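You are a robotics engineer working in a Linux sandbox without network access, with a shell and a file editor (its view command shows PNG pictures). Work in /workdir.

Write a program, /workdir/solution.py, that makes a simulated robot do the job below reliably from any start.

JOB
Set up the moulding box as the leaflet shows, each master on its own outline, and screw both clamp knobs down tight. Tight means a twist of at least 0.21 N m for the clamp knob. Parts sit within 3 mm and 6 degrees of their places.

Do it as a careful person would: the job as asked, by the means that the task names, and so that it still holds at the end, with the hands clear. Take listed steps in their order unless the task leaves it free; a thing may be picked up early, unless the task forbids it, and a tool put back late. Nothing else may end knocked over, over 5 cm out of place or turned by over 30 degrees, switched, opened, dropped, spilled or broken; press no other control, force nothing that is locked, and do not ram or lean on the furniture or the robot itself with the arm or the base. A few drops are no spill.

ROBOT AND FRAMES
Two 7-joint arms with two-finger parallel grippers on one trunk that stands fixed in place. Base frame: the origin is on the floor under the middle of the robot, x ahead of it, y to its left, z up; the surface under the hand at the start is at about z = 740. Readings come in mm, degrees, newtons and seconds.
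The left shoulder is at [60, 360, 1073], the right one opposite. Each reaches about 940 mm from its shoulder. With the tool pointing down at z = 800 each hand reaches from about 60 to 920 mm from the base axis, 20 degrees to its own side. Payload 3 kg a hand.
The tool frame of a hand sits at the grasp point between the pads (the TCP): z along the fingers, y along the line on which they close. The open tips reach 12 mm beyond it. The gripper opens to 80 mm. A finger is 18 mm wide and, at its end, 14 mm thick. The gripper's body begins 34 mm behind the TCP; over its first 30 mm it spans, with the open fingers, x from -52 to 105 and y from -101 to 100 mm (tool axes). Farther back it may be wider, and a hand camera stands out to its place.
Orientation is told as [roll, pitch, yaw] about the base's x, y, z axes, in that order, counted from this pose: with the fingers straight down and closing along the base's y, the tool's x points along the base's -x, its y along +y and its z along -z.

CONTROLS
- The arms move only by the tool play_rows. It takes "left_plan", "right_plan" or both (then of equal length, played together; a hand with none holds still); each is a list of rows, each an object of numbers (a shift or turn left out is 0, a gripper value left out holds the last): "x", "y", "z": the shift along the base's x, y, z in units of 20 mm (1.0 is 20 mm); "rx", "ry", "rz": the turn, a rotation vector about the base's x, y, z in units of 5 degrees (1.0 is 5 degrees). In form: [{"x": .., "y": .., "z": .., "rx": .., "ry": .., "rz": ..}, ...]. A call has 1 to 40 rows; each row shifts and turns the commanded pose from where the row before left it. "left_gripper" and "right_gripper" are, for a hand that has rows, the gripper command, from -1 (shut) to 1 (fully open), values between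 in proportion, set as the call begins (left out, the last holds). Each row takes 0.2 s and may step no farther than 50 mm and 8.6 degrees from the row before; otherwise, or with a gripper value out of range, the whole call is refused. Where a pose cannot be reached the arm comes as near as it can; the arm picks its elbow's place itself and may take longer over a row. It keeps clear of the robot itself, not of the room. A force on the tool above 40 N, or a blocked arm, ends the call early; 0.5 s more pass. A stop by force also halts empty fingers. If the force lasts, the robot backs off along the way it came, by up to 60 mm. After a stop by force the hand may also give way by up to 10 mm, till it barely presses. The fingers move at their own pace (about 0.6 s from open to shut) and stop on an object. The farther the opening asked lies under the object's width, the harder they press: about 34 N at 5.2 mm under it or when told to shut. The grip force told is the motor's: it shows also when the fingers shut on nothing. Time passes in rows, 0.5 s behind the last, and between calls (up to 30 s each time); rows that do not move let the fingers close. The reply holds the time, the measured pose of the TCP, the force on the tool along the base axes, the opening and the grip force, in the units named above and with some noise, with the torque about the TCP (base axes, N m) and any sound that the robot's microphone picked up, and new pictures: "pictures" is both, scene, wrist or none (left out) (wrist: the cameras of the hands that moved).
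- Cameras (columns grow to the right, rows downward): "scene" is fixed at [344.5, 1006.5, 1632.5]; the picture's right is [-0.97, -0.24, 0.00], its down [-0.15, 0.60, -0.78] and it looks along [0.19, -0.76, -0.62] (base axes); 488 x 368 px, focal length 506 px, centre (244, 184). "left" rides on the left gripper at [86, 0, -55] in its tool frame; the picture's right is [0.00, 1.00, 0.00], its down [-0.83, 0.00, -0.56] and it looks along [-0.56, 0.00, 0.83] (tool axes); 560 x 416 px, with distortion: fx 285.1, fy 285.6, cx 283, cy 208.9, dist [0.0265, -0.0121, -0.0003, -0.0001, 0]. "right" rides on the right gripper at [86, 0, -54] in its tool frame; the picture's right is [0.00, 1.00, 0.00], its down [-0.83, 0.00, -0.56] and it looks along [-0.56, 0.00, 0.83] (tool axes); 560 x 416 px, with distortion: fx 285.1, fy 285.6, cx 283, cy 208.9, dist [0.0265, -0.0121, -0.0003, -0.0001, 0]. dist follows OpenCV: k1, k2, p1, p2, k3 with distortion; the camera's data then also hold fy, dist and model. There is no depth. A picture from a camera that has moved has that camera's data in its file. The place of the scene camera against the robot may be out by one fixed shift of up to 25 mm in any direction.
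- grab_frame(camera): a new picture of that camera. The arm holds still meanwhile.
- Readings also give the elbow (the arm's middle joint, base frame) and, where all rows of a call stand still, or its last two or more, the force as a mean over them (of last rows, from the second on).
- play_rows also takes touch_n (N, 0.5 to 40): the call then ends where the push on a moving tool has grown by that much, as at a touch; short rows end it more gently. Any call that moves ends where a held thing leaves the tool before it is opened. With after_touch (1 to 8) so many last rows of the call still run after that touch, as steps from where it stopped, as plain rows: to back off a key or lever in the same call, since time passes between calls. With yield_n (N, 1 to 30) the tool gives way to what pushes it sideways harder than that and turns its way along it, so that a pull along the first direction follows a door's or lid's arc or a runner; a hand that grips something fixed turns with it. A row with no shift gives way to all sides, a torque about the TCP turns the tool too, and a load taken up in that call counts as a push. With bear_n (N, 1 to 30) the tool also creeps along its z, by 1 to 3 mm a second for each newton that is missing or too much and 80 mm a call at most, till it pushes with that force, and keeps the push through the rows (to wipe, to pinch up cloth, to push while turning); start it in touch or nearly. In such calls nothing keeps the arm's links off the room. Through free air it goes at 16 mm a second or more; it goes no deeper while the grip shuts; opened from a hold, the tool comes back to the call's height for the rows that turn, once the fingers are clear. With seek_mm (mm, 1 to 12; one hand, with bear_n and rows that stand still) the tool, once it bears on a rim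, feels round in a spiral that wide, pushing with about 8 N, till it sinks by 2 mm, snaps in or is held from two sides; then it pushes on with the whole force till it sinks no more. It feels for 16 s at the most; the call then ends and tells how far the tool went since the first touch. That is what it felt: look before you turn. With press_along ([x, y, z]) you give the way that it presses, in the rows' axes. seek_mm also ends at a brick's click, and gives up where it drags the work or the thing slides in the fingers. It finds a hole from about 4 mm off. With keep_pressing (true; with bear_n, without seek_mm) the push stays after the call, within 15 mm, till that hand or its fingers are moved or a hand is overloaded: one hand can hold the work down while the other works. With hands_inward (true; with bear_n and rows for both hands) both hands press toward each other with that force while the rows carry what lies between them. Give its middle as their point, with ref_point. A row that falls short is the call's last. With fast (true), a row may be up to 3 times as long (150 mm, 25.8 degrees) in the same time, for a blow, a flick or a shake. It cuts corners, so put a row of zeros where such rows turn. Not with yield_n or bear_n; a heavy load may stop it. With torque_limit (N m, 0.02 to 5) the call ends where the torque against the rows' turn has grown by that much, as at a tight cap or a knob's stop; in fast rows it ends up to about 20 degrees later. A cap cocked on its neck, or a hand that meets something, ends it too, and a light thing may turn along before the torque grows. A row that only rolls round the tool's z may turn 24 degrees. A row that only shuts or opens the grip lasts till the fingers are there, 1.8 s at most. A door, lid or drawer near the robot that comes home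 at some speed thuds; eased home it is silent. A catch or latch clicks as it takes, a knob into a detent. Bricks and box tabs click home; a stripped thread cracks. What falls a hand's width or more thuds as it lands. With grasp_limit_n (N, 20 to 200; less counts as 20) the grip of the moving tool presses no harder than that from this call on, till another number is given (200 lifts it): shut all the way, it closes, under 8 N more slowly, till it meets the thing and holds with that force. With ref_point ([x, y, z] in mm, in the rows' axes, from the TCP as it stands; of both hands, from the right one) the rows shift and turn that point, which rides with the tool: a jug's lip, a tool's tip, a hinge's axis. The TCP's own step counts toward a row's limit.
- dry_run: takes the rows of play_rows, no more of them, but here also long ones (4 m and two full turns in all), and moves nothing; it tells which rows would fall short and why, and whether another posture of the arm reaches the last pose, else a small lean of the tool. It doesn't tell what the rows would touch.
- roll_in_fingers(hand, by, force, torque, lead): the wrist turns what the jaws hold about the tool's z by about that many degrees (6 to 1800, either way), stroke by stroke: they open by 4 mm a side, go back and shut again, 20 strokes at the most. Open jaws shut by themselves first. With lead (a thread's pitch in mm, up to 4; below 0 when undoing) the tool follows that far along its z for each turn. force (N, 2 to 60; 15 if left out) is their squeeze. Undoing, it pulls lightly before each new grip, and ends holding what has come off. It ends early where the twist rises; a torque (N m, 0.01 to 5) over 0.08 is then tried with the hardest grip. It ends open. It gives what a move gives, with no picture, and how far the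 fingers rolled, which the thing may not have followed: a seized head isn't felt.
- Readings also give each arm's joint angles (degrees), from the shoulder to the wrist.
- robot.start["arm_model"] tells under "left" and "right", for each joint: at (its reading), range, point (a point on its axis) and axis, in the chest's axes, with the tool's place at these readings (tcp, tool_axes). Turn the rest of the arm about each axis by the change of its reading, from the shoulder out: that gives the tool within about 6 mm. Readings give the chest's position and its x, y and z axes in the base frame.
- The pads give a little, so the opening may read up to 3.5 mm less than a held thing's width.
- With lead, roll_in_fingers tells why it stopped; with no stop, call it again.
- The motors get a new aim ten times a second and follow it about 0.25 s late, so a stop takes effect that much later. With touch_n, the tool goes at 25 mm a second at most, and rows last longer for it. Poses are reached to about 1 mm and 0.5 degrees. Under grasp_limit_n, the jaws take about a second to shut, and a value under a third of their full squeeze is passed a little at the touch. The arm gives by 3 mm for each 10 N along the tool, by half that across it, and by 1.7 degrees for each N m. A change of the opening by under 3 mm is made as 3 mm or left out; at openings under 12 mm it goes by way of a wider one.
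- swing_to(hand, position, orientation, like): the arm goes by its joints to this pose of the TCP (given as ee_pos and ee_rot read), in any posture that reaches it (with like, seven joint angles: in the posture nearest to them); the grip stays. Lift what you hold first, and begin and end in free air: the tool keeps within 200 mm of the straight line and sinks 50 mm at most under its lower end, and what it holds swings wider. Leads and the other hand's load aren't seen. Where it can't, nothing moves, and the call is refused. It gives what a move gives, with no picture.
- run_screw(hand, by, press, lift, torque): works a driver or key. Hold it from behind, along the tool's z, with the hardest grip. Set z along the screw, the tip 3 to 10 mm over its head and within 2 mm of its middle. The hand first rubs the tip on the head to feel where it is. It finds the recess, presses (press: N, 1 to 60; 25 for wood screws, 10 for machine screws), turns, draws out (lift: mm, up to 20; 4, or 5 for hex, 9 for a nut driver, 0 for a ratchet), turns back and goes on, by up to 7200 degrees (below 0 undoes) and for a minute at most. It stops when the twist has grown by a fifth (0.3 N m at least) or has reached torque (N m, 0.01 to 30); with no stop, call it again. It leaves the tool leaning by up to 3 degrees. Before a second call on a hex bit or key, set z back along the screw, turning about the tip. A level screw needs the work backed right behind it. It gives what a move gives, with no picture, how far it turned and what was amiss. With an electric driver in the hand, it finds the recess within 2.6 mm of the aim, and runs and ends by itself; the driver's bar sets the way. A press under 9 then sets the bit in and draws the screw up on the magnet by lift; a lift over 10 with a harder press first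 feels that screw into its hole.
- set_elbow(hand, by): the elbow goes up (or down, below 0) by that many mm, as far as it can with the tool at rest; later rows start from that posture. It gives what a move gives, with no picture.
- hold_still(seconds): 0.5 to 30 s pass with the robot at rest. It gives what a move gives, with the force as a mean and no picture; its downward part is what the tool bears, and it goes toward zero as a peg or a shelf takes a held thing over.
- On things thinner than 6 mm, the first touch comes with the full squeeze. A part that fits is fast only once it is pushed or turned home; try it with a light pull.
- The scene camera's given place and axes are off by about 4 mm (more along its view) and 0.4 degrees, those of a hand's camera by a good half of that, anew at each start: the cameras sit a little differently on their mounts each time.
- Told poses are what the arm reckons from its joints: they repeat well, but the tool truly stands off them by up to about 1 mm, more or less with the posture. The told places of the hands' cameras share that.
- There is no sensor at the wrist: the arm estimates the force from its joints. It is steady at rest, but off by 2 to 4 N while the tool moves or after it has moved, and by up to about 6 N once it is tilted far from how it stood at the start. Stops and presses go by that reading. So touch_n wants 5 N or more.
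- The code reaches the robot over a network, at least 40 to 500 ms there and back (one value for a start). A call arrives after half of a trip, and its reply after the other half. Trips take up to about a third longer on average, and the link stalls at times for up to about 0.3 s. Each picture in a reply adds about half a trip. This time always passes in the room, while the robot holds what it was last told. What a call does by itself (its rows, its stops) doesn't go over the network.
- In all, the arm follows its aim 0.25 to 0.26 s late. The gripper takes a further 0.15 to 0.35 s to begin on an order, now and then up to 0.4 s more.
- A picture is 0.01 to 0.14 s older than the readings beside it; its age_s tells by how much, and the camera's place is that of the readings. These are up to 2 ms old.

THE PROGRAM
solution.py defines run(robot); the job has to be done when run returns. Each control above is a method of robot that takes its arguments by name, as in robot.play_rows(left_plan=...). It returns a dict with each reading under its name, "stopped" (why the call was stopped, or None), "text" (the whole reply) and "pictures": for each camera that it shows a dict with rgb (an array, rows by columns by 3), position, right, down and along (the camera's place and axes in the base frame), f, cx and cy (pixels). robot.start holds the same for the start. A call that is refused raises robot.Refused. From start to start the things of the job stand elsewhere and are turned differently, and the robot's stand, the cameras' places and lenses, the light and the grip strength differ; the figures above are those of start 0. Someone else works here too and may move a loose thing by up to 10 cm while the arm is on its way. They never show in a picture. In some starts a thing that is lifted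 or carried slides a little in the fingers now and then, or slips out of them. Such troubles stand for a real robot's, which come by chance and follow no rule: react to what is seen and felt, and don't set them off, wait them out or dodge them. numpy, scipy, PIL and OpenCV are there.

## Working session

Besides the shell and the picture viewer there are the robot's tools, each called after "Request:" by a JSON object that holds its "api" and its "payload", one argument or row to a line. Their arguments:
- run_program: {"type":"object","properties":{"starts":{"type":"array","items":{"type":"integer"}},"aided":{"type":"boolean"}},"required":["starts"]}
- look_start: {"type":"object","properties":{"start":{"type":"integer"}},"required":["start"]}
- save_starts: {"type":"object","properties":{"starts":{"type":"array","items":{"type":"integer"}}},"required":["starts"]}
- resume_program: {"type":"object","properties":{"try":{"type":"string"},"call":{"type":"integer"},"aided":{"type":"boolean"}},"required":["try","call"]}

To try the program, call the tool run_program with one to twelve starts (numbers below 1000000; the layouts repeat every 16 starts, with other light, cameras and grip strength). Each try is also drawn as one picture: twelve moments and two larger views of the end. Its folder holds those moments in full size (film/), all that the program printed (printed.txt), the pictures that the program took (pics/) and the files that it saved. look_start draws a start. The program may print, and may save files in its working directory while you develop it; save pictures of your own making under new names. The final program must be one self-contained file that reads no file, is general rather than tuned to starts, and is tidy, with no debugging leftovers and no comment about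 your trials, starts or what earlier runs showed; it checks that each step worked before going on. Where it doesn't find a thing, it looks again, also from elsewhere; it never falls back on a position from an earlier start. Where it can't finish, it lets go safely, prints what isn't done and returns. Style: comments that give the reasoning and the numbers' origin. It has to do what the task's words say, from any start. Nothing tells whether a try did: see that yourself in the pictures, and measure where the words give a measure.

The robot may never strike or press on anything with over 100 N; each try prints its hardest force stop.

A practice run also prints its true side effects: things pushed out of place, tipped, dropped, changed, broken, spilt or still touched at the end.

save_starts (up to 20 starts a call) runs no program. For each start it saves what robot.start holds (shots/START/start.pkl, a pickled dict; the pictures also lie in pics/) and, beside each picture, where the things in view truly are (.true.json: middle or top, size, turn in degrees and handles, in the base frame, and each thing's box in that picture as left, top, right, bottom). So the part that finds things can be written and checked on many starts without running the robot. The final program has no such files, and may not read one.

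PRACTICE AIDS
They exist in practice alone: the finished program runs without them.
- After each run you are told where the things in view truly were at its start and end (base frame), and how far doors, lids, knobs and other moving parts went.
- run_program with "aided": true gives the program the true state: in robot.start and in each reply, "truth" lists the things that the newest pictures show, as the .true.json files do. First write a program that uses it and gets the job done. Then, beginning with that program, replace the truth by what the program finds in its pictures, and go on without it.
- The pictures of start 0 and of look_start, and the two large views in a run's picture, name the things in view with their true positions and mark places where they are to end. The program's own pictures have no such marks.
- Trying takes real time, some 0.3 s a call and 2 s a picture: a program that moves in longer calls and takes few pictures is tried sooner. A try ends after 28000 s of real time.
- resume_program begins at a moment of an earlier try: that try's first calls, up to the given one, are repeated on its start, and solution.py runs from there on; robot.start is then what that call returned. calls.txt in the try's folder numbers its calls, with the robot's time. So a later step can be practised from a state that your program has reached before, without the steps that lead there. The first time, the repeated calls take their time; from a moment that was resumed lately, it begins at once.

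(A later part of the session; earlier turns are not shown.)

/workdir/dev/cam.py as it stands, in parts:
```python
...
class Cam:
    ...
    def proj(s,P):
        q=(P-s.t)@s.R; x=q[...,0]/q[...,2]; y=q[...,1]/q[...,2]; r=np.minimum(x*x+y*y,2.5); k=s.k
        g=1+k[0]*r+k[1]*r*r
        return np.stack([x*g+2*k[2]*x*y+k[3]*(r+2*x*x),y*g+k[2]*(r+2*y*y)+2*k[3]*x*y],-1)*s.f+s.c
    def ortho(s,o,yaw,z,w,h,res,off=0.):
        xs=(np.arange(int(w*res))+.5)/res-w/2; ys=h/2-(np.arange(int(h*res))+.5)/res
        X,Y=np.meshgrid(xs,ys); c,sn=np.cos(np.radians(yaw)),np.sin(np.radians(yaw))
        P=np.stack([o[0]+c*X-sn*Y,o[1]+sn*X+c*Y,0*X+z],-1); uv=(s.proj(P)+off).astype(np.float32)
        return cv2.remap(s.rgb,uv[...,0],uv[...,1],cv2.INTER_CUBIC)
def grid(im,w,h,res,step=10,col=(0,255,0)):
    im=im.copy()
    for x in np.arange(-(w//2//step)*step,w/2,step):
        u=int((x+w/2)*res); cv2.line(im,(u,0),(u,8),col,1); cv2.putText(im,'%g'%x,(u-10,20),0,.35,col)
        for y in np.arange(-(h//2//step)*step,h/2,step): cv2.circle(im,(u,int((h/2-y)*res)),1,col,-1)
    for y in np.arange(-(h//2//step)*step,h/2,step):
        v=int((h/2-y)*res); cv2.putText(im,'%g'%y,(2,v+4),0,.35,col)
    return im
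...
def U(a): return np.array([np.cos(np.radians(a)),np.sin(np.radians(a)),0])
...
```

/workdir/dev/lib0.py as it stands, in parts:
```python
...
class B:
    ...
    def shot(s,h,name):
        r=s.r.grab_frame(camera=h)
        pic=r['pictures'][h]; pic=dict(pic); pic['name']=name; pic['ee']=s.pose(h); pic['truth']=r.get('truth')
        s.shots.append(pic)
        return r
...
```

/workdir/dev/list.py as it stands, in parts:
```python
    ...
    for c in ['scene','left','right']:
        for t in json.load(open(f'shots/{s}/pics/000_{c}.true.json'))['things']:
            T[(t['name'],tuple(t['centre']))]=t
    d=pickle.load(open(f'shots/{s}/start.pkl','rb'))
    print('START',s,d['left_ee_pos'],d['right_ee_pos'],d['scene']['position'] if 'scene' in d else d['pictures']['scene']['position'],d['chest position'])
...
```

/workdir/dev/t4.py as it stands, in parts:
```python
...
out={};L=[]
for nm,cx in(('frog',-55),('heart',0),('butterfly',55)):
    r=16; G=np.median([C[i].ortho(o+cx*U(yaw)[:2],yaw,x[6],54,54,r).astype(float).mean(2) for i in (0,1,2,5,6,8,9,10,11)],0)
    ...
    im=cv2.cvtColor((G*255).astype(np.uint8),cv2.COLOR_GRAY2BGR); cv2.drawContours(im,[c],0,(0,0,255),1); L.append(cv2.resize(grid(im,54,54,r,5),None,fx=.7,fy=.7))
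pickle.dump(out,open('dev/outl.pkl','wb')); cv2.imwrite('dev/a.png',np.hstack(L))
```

View /workdir/dev/a.png

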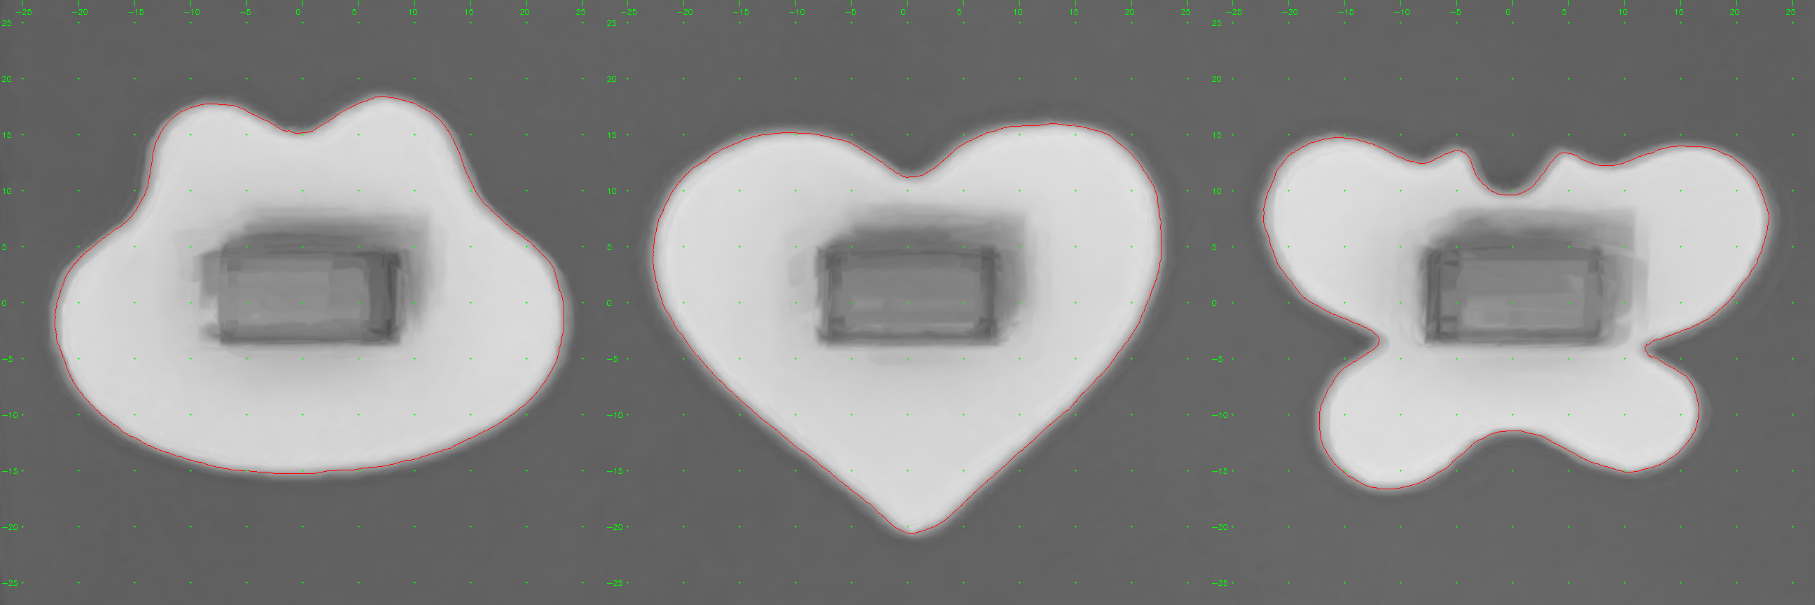

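Request:
{"api": "save_starts", "payload": {
  "starts": [17,18,19,20,21,22,23,24,25,26,27,28,29,30,31,32,33,34,35,36]
}}

```text
shots/17: start.pkl, pics/000_scene.true.json, pics/000_right.true.json, pics/000_left.true.json
shots/18: start.pkl, pics/000_scene.true.json, pics/000_right.true.json, pics/000_left.true.json
shots/19: start.pkl, pics/000_scene.true.json, pics/000_right.true.json, pics/000_left.true.json
shots/20: start.pkl, pics/000_scene.true.json, pics/000_right.true.json, pics/000_left.true.json
shots/21: start.pkl, pics/000_scene.true.json, pics/000_right.true.json, pics/000_left.true.json
shots/22: start.pkl, pics/000_scene.true.json, pics/000_right.true.json, pics/000_left.true.json
shots/23: start.pkl, pics/000_scene.true.json, pics/000_right.true.json, pics/000_left.true.json
shots/24: start.pkl, pics/000_scene.true.json, pics/000_right.true.json, pics/000_left.true.json
shots/25: start.pkl, pics/000_scene.true.json, pics/000_right.true.json, pics/000_left.true.json
shots/26: start.pkl, pics/000_scene.true.json, pics/000_right.true.json, pics/000_left.true.json
shots/27: start.pkl, pics/000_scene.true.json, pics/000_right.true.json, pics/000_left.true.json
shots/28: start.pkl, pics/000_scene.true.json, pics/000_right.true.json, pics/000_left.true.json
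shots/29: start.pkl, pics/000_scene.true.json, pics/000_right.true.json, pics/000_left.true.json
shots/30: start.pkl, pics/000_scene.true.json, pics/000_right.true.json, pics/000_left.true.json
shots/31: start.pkl, pics/000_scene.true.json, pics/000_right.true.json, pics/000_left.true.json
shots/32: start.pkl, pics/000_scene.true.json, pics/000_right.true.json, pics/000_left.true.json
shots/33: start.pkl, pics/000_scene.true.json, pics/000_right.true.json, pics/000_left.true.json
shots/34: start.pkl, pics/000_scene.true.json, pics/000_right.true.json, pics/000_left.true.json
shots/35: start.pkl, pics/000_scene.true.json, pics/000_right.true.json, pics/000_left.true.json
shots/36: start.pkl, pics/000_scene.true.json, pics/000_right.true.json, pics/000_left.true.json
```

```bash
cd /workdir; cat > dev/t5.py <<'E'
import sys,json; sys.path.insert(0,'dev')
from cam import *
O=pickle.load(open('dev/outl.pkl','rb'))
for k in O:
    M=cv2.moments(O[k].astype(np.float32)); O[k]=O[k]-[M['m10']/M['m00'],M['m01']/M['m00']]
box=lambda a,b:np.array([[-a,-b],[a,-b],[a,b],[-a,b]],float)
SH={'frog master':(O['frog'][::20],0,16),'heart master':(O['heart'][::20],0,17),'butterfly master':(O['butterfly'][::20],0,15),'long wall':(box(80,5),0,44),'end wall':(box(30,5),0,44),'clamp strap':(box(8,10)+[-15,0],0,10),'clamp knob':(box(3,9)+[10,0],5,17),'moulding board':(box(60,5)+[0,60],17,18)}
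def truth(s):
    T={}
    for c in ['scene','left','right']:
        for t in json.load(open(f'shots/{s}/pics/000_{c}.true.json'))['things']: T[(t['name'],tuple(t['centre']))]=t
    return list(T.values())
D={}
for s in range(37):
    d=pickle.load(open(f'shots/{s}/start.pkl','rb')); T=truth(s)
    for h in('left','right'):
        c=Cam(d['pictures'][h] if 'pictures' in d else d[h]); L=np.log(cv2.GaussianBlur(c.rgb.astype(np.float32),(0,0),.7)+4)
        a=L[...,0]-L[...,1]; b=L[...,1]-L[...,2]; l=L.mean(2)
        w=(a>.1)&(a<.45)&(b>.25)&(b<.9); w[280:]=False
        ref=np.array([np.median(v[w]) for v in(a,b,l)])
        F=np.dstack([a,b,l])-ref; allm=np.zeros(a.shape,np.uint8)
        for t in T:
            if t['name'] not in SH: continue
            P,z0,z1=SH[t['name']]
            if 'master' in t['name']: P=P-(P.min(0)+P.max(0))/2
            m=np.zeros(a.shape,np.uint8)
            for z in np.linspace(z0,z1,12):
                W=np.array(t['centre'])*[1,1,0]+P[:,:1]*U(t['yaw'])+P[:,1:]*U(t['yaw']+90)+Z*(740+z); cv2.fillPoly(m,[c.proj(W).round().astype(np.int32)],1)
            m[275:]=0
            if 'master' in t['name']:
                ring=(cv2.dilate(m,np.ones((25,25)))>0)&~(cv2.dilate(m,np.ones((9,9)))>0); ring[275:]=0; D.setdefault('ring',[]).append(F[ring][::3])
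                m=cv2.erode(m,np.ones((7,7)))
            elif 'knob' not in t['name']: m=cv2.erode(m,np.ones((5,5)))
            D.setdefault(t['name'].split()[-1] if 'wall' not in t['name'] else t['name'],[]).append(F[m>0])
        D.setdefault('all',[]).append(F[:270:4,::4].reshape(-1,3))
        if s<16: print(s,h,ref.round(2),end='; ')
cols={'all':(90,90,90),'ring':(255,255,255),'master':(0,200,255),'long wall':(0,255,0),'end wall':(255,100,0),'strap':(0,0,255),'knob':(255,0,255),'board':(255,255,0)}
im=np.zeros((700,1800,3),np.uint8)
for k,col in cols.items():
    F=np.vstack(D[k]); F=F[np.random.permutation(len(F))[:(60000 if k in('all',) else 6000)]]
    for off,(i,j) in((0,(1,0)),(900,(1,2))):
        u=(F[:,i]*280+400).astype(int); v=((400-F[:,j]*280) if j==0 else (200-F[:,j]*250)).astype(int); ok=(u>=0)&(u<900)&(v>=0)&(v<700); im[v[ok],u[ok]+off]=col
for x in np.arange(-1,1.6,.25):
    for off in(0,900): cv2.putText(im,'%g'%x,(int(x*280+400+off),690),0,.4,(255,255,255))
    cv2.putText(im,'%g'%x,(0,int(400-x*280)),0,.4,(255,255,255)); cv2.putText(im,'%g'%(x-.75),(900,int(200-(x-.75)*250)),0,.4,(255,255,255))
cv2.imwrite('dev/a.png',im)
E
python3 dev/t5.py
```

```text
0 left [0.19 0.36 4.77]; 0 right [0.14 0.3  4.8 ]; 1 left [0.26 0.43 4.89]; 1 right [0.16 0.33 4.98]; 2 left [0.19 0.4  4.84]; 2 right [0.15 0.33 4.86]; 3 left [0.25 0.46 4.68]; 3 right [0.23 0.44 4.69]; 4 left [0.16 0.33 4.99]; 4 right [0.17 0.31 5.02]; 5 left [0.23 0.43 4.78]; 5 right [0.2  0.38 4.95]; 6 left [0.22 0.43 4.82]; 6 right [0.15 0.29 5.04]; 7 left [0.23 0.42 4.82]; 7 right [0.21 0.38 4.72]; 8 left [0.26 0.5  4.66]; 8 right [0.16 0.36 4.67]; 9 left [0.2  0.37 5.  ]; 9 right [0.18 0.33 5.04]; 10 left [0.25 0.46 4.79]; 10 right [0.19 0.4  4.88]; 11 left [0.22 0.44 4.78]; 11 right [0.24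 0.43 4.63]; 12 left [0.22 0.4  4.84]; 12 right [0.16 0.33 4.85]; 13 left [0.23 0.46 4.75]; 13 right [0.21 0.39 4.92]; 14 left [0.24 0.44 4.7 ]; 14 right [0.2  0.34 4.59]; 15 left [0.23 0.46 5.07]; 15 right [0.22 0.46 4.85]; Traceback (most recent call last):
  File "/workdir/dev/t5.py", line 15, in <module>
    d=pickle.load(open(f'shots/{s}/start.pkl','rb')); T=truth(s)
                  ~~~~^^^^^^^^^^^^^^^^^^^^^^^^^^^^^
FileNotFoundError: [Errno 2] No such file or directory: 'shots/16/start.pkl'
```

View /workdir/dev/a.png

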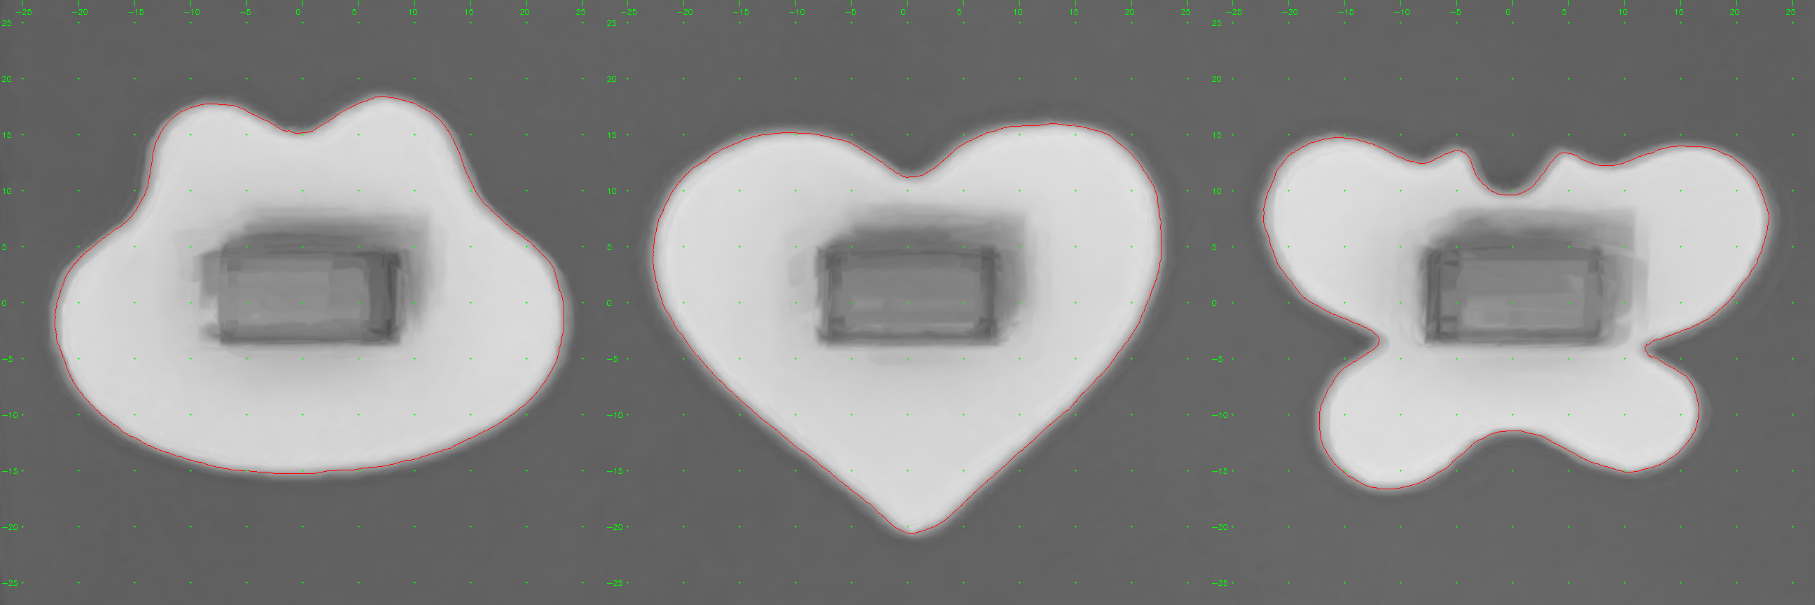

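```bash
cd /workdir; sed -i 's/for s in range(37):/for s in [i for i in range(37) if i!=16]:/; s/if s<16: print.*/pass/' dev/t5.py; python3 dev/t5.py
```

```text
(no output)
```

View /workdir/dev/a.png

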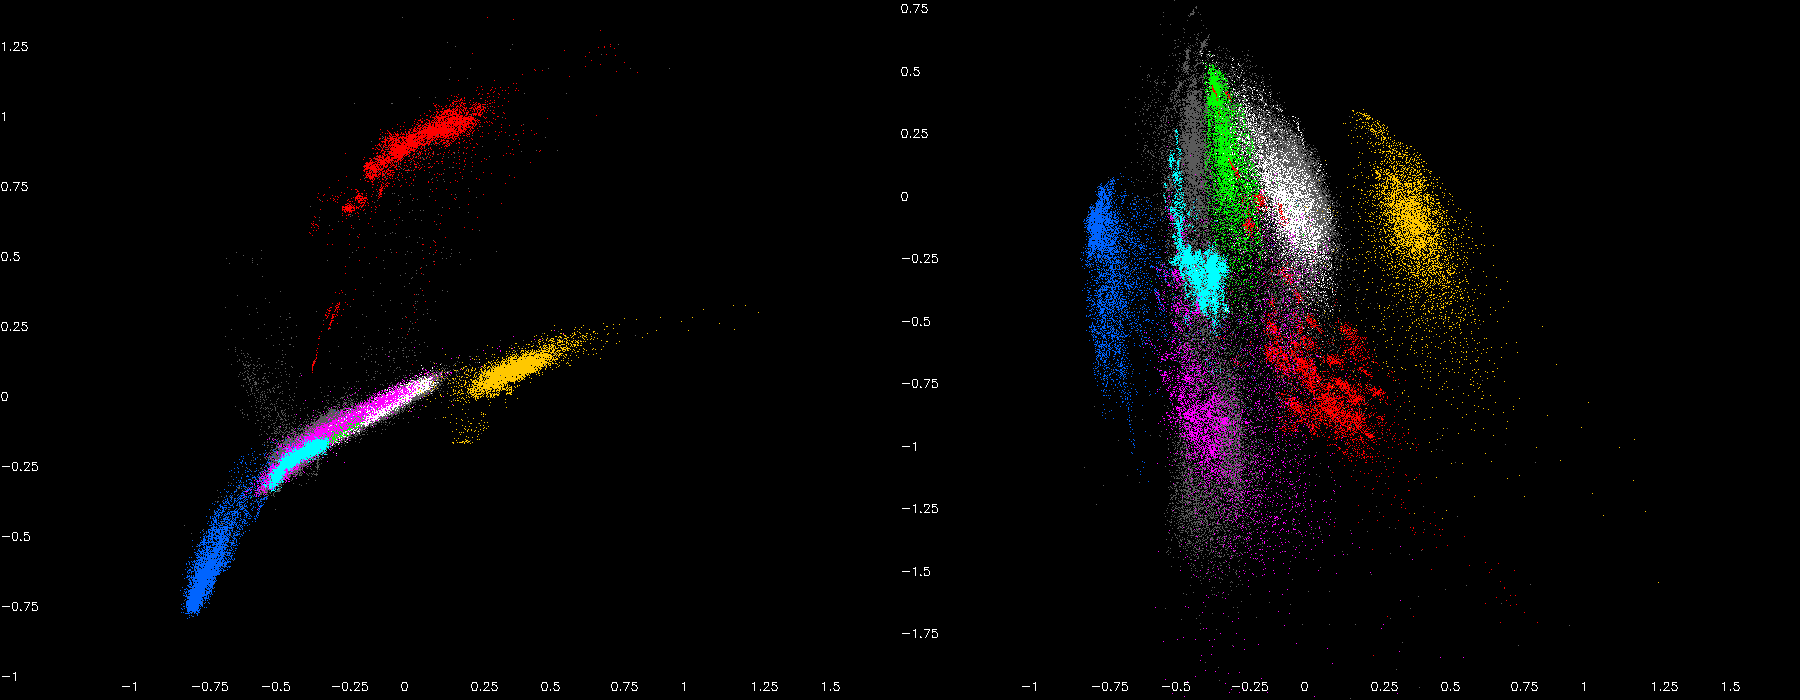

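```bash
cd /workdir; python3 - <<'E'
import pickle,cv2,numpy as np
O=pickle.load(open('dev/outl.pkl','rb'))
from scipy.ndimage import gaussian_filter1d
for k,P in O.items():
    P=gaussian_filter1d(P,4,axis=0,mode='wrap')
    M=cv2.moments(P.astype(np.float32)); P=P-[M['m10']/M['m00'],M['m01']/M['m00']]
    Q=cv2.approxPolyDP(P.astype(np.float32),.2,True)[:,0]
    x,y=Q.T; area=.5*np.sum(x*np.roll(y,-1)-y*np.roll(x,-1))
    print(k,len(Q),area,Q.min(0),Q.max(0)); print(' '.join('%.1f,%.1f'%tuple(q) for q in Q))
import sys; sys.path.insert(0,'dev')
from cam import *
S=pickle.load(open('runs/005_start13/shots.pkl','rb'))
for s in S[::4]:
    L=np.log(s['rgb'].astype(np.float32)+4); a=L[...,0]-L[...,1]; b=L[...,1]-L[...,2]; l=L.mean(2)
    w=(a>.1)&(a<.45)&(b>.25)&(b<.9); w[280:]=False
    print(s['name'],w.mean().round(2),[round(float(np.median(v[w])),2) for v in(a,b,l)],end='; ')
x=np.load('dev/corr13.npy'); C=[Cam(s,x[:6]) for s in S]
o=np.array([592.06,49.70])+.3*U(-90.69)[:2]+.45*U(-.69)[:2]
r=14; g=np.median([C[i].ortho(o-60*U(-.69)[:2],-90.69,x[6],130,20,r) for i in (0,1,5,8,9,10,11)],0).astype(np.uint8)
a=grid(g,130,20,r,5)
C2=Cam(S[67]); k=grid(C2.ortho((546,-307),-100,757,44,44,r),44,44,r,5)
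b=np.zeros((k.shape[0],a.shape[1],3),np.uint8); b[:,:k.shape[1]]=k
cv2.imwrite('dev/a.png',np.vstack([a,b])[:,:,::-1])
E
```

```text
frog 37 1135.8861 [-22.726543 -15.745821] [22.689503 17.885475]
22.5,0.1 21.5,3.0 15.4,8.6 12.5,14.6 10.5,16.7 8.6,17.5 6.1,17.9 3.2,16.7 0.3,14.9 -1.0,14.6 -2.4,14.9 -6.5,17.0 -9.2,17.2 -11.5,16.5 -13.0,15.1 -13.8,13.5 -14.9,8.7 -16.4,6.8 -20.1,3.9 -21.3,2.5 -22.5,-0.3 -22.7,-2.5 -22.5,-4.1 -20.9,-7.8 -18.9,-10.1 -16.3,-12.2 -13.2,-13.7 -8.4,-15.1 -3.0,-15.7 0.3,-15.7 6.4,-15.1 9.6,-14.4 12.6,-13.4 17.8,-10.7 20.2,-8.6 22.0,-5.8 22.7,-2.8
heart 29 1134.4899 [-23.053844 -21.066664] [22.28612  15.505527]
17.5,14.6 12.9,15.5 8.6,15.2 5.1,13.9 1.5,11.2 -0.3,10.8 -5.4,13.8 -7.9,14.4 -11.4,14.7 -15.0,14.0 -17.1,13.1 -19.6,11.4 -21.0,10.0 -21.9,8.3 -22.7,6.4 -23.1,3.5 -22.1,-0.7 -19.3,-5.0 -13.4,-10.8 -1.4,-20.5 -0.0,-21.1 1.9,-20.5 3.3,-19.6 14.2,-9.9 17.7,-6.1 20.4,-2.2 22.3,3.5 22.0,8.9 20.3,12.1
butterfly 58 986.7702 [-22.107494 -17.034523] [22.988468  14.3051405]
-20.8,11.5 -21.9,9.0 -22.1,7.0 -20.7,2.9 -18.3,-0.1 -12.7,-2.8 -11.9,-3.6 -12.2,-4.5 -15.6,-7.0 -16.9,-9.5 -17.1,-11.4 -16.8,-13.2 -15.7,-14.9 -13.2,-16.6 -11.6,-17.0 -10.0,-17.0 -8.0,-16.4 -5.8,-15.2 -3.1,-12.8 -0.9,-11.9 0.8,-11.9 2.6,-12.3 7.0,-14.6 10.2,-15.5 12.8,-15.1 14.6,-14.1 16.4,-11.7 16.7,-10.1 16.5,-8.7 15.6,-7.0 12.4,-5.1 12.0,-4.4 12.8,-3.8 17.0,-2.2 19.3,-0.4 21.9,3.1 23.0,6.9 22.5,9.1 21.3,11.2 19.6,12.6 17.0,13.5 14.0,13.4 8.9,11.8 7.5,11.9 5.5,12.8 4.5,12.9 1.8,9.9 0.1,9.2 -1.1,9.3 -1.9,9.7 -3.0,10.8 -3.8,12.6 -4.5,13.1 -8.1,12.0 -12.4,13.7 -15.0,14.3 -18.1,13.7 -19.7,12.8
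board 0.41 [0.23, 0.46, 4.67]; board 0.41 [0.23, 0.45, 4.8]; board 0.34 [0.22, 0.42, 4.86]; studL 0.33 [0.24, 0.48, 4.72]; studL 0.33 [0.24, 0.48, 4.84]; studL 0.26 [0.23, 0.47, 4.84]; strap 0.44 [0.22, 0.42, 4.97]; strap 0.47 [0.22, 0.44, 4.9]; butterfly 0.44 [0.22, 0.44, 4.89]; butterfly 0.45 [0.22, 0.44, 4.79]; heart 0.51 [0.21, 0.42, 4.86]; heart 0.51 [0.21, 0.42, 4.85]; heart 0.53 [0.22, 0.43, 4.79]; end 0.5 [0.23, 0.45, 4.99]; long 0.53 [0.24, 0.48, 4.83]; knob 0.61 [0.2, 0.37, 4.99]; knob 0.64 [0.19, 0.37, 4.95]; frog 0.58 [0.21, 0.41, 4.93]; frog 0.58 [0.21, 0.41, 4.92]; frog 0.6 [0.21, 0.39, 4.94]; 
```

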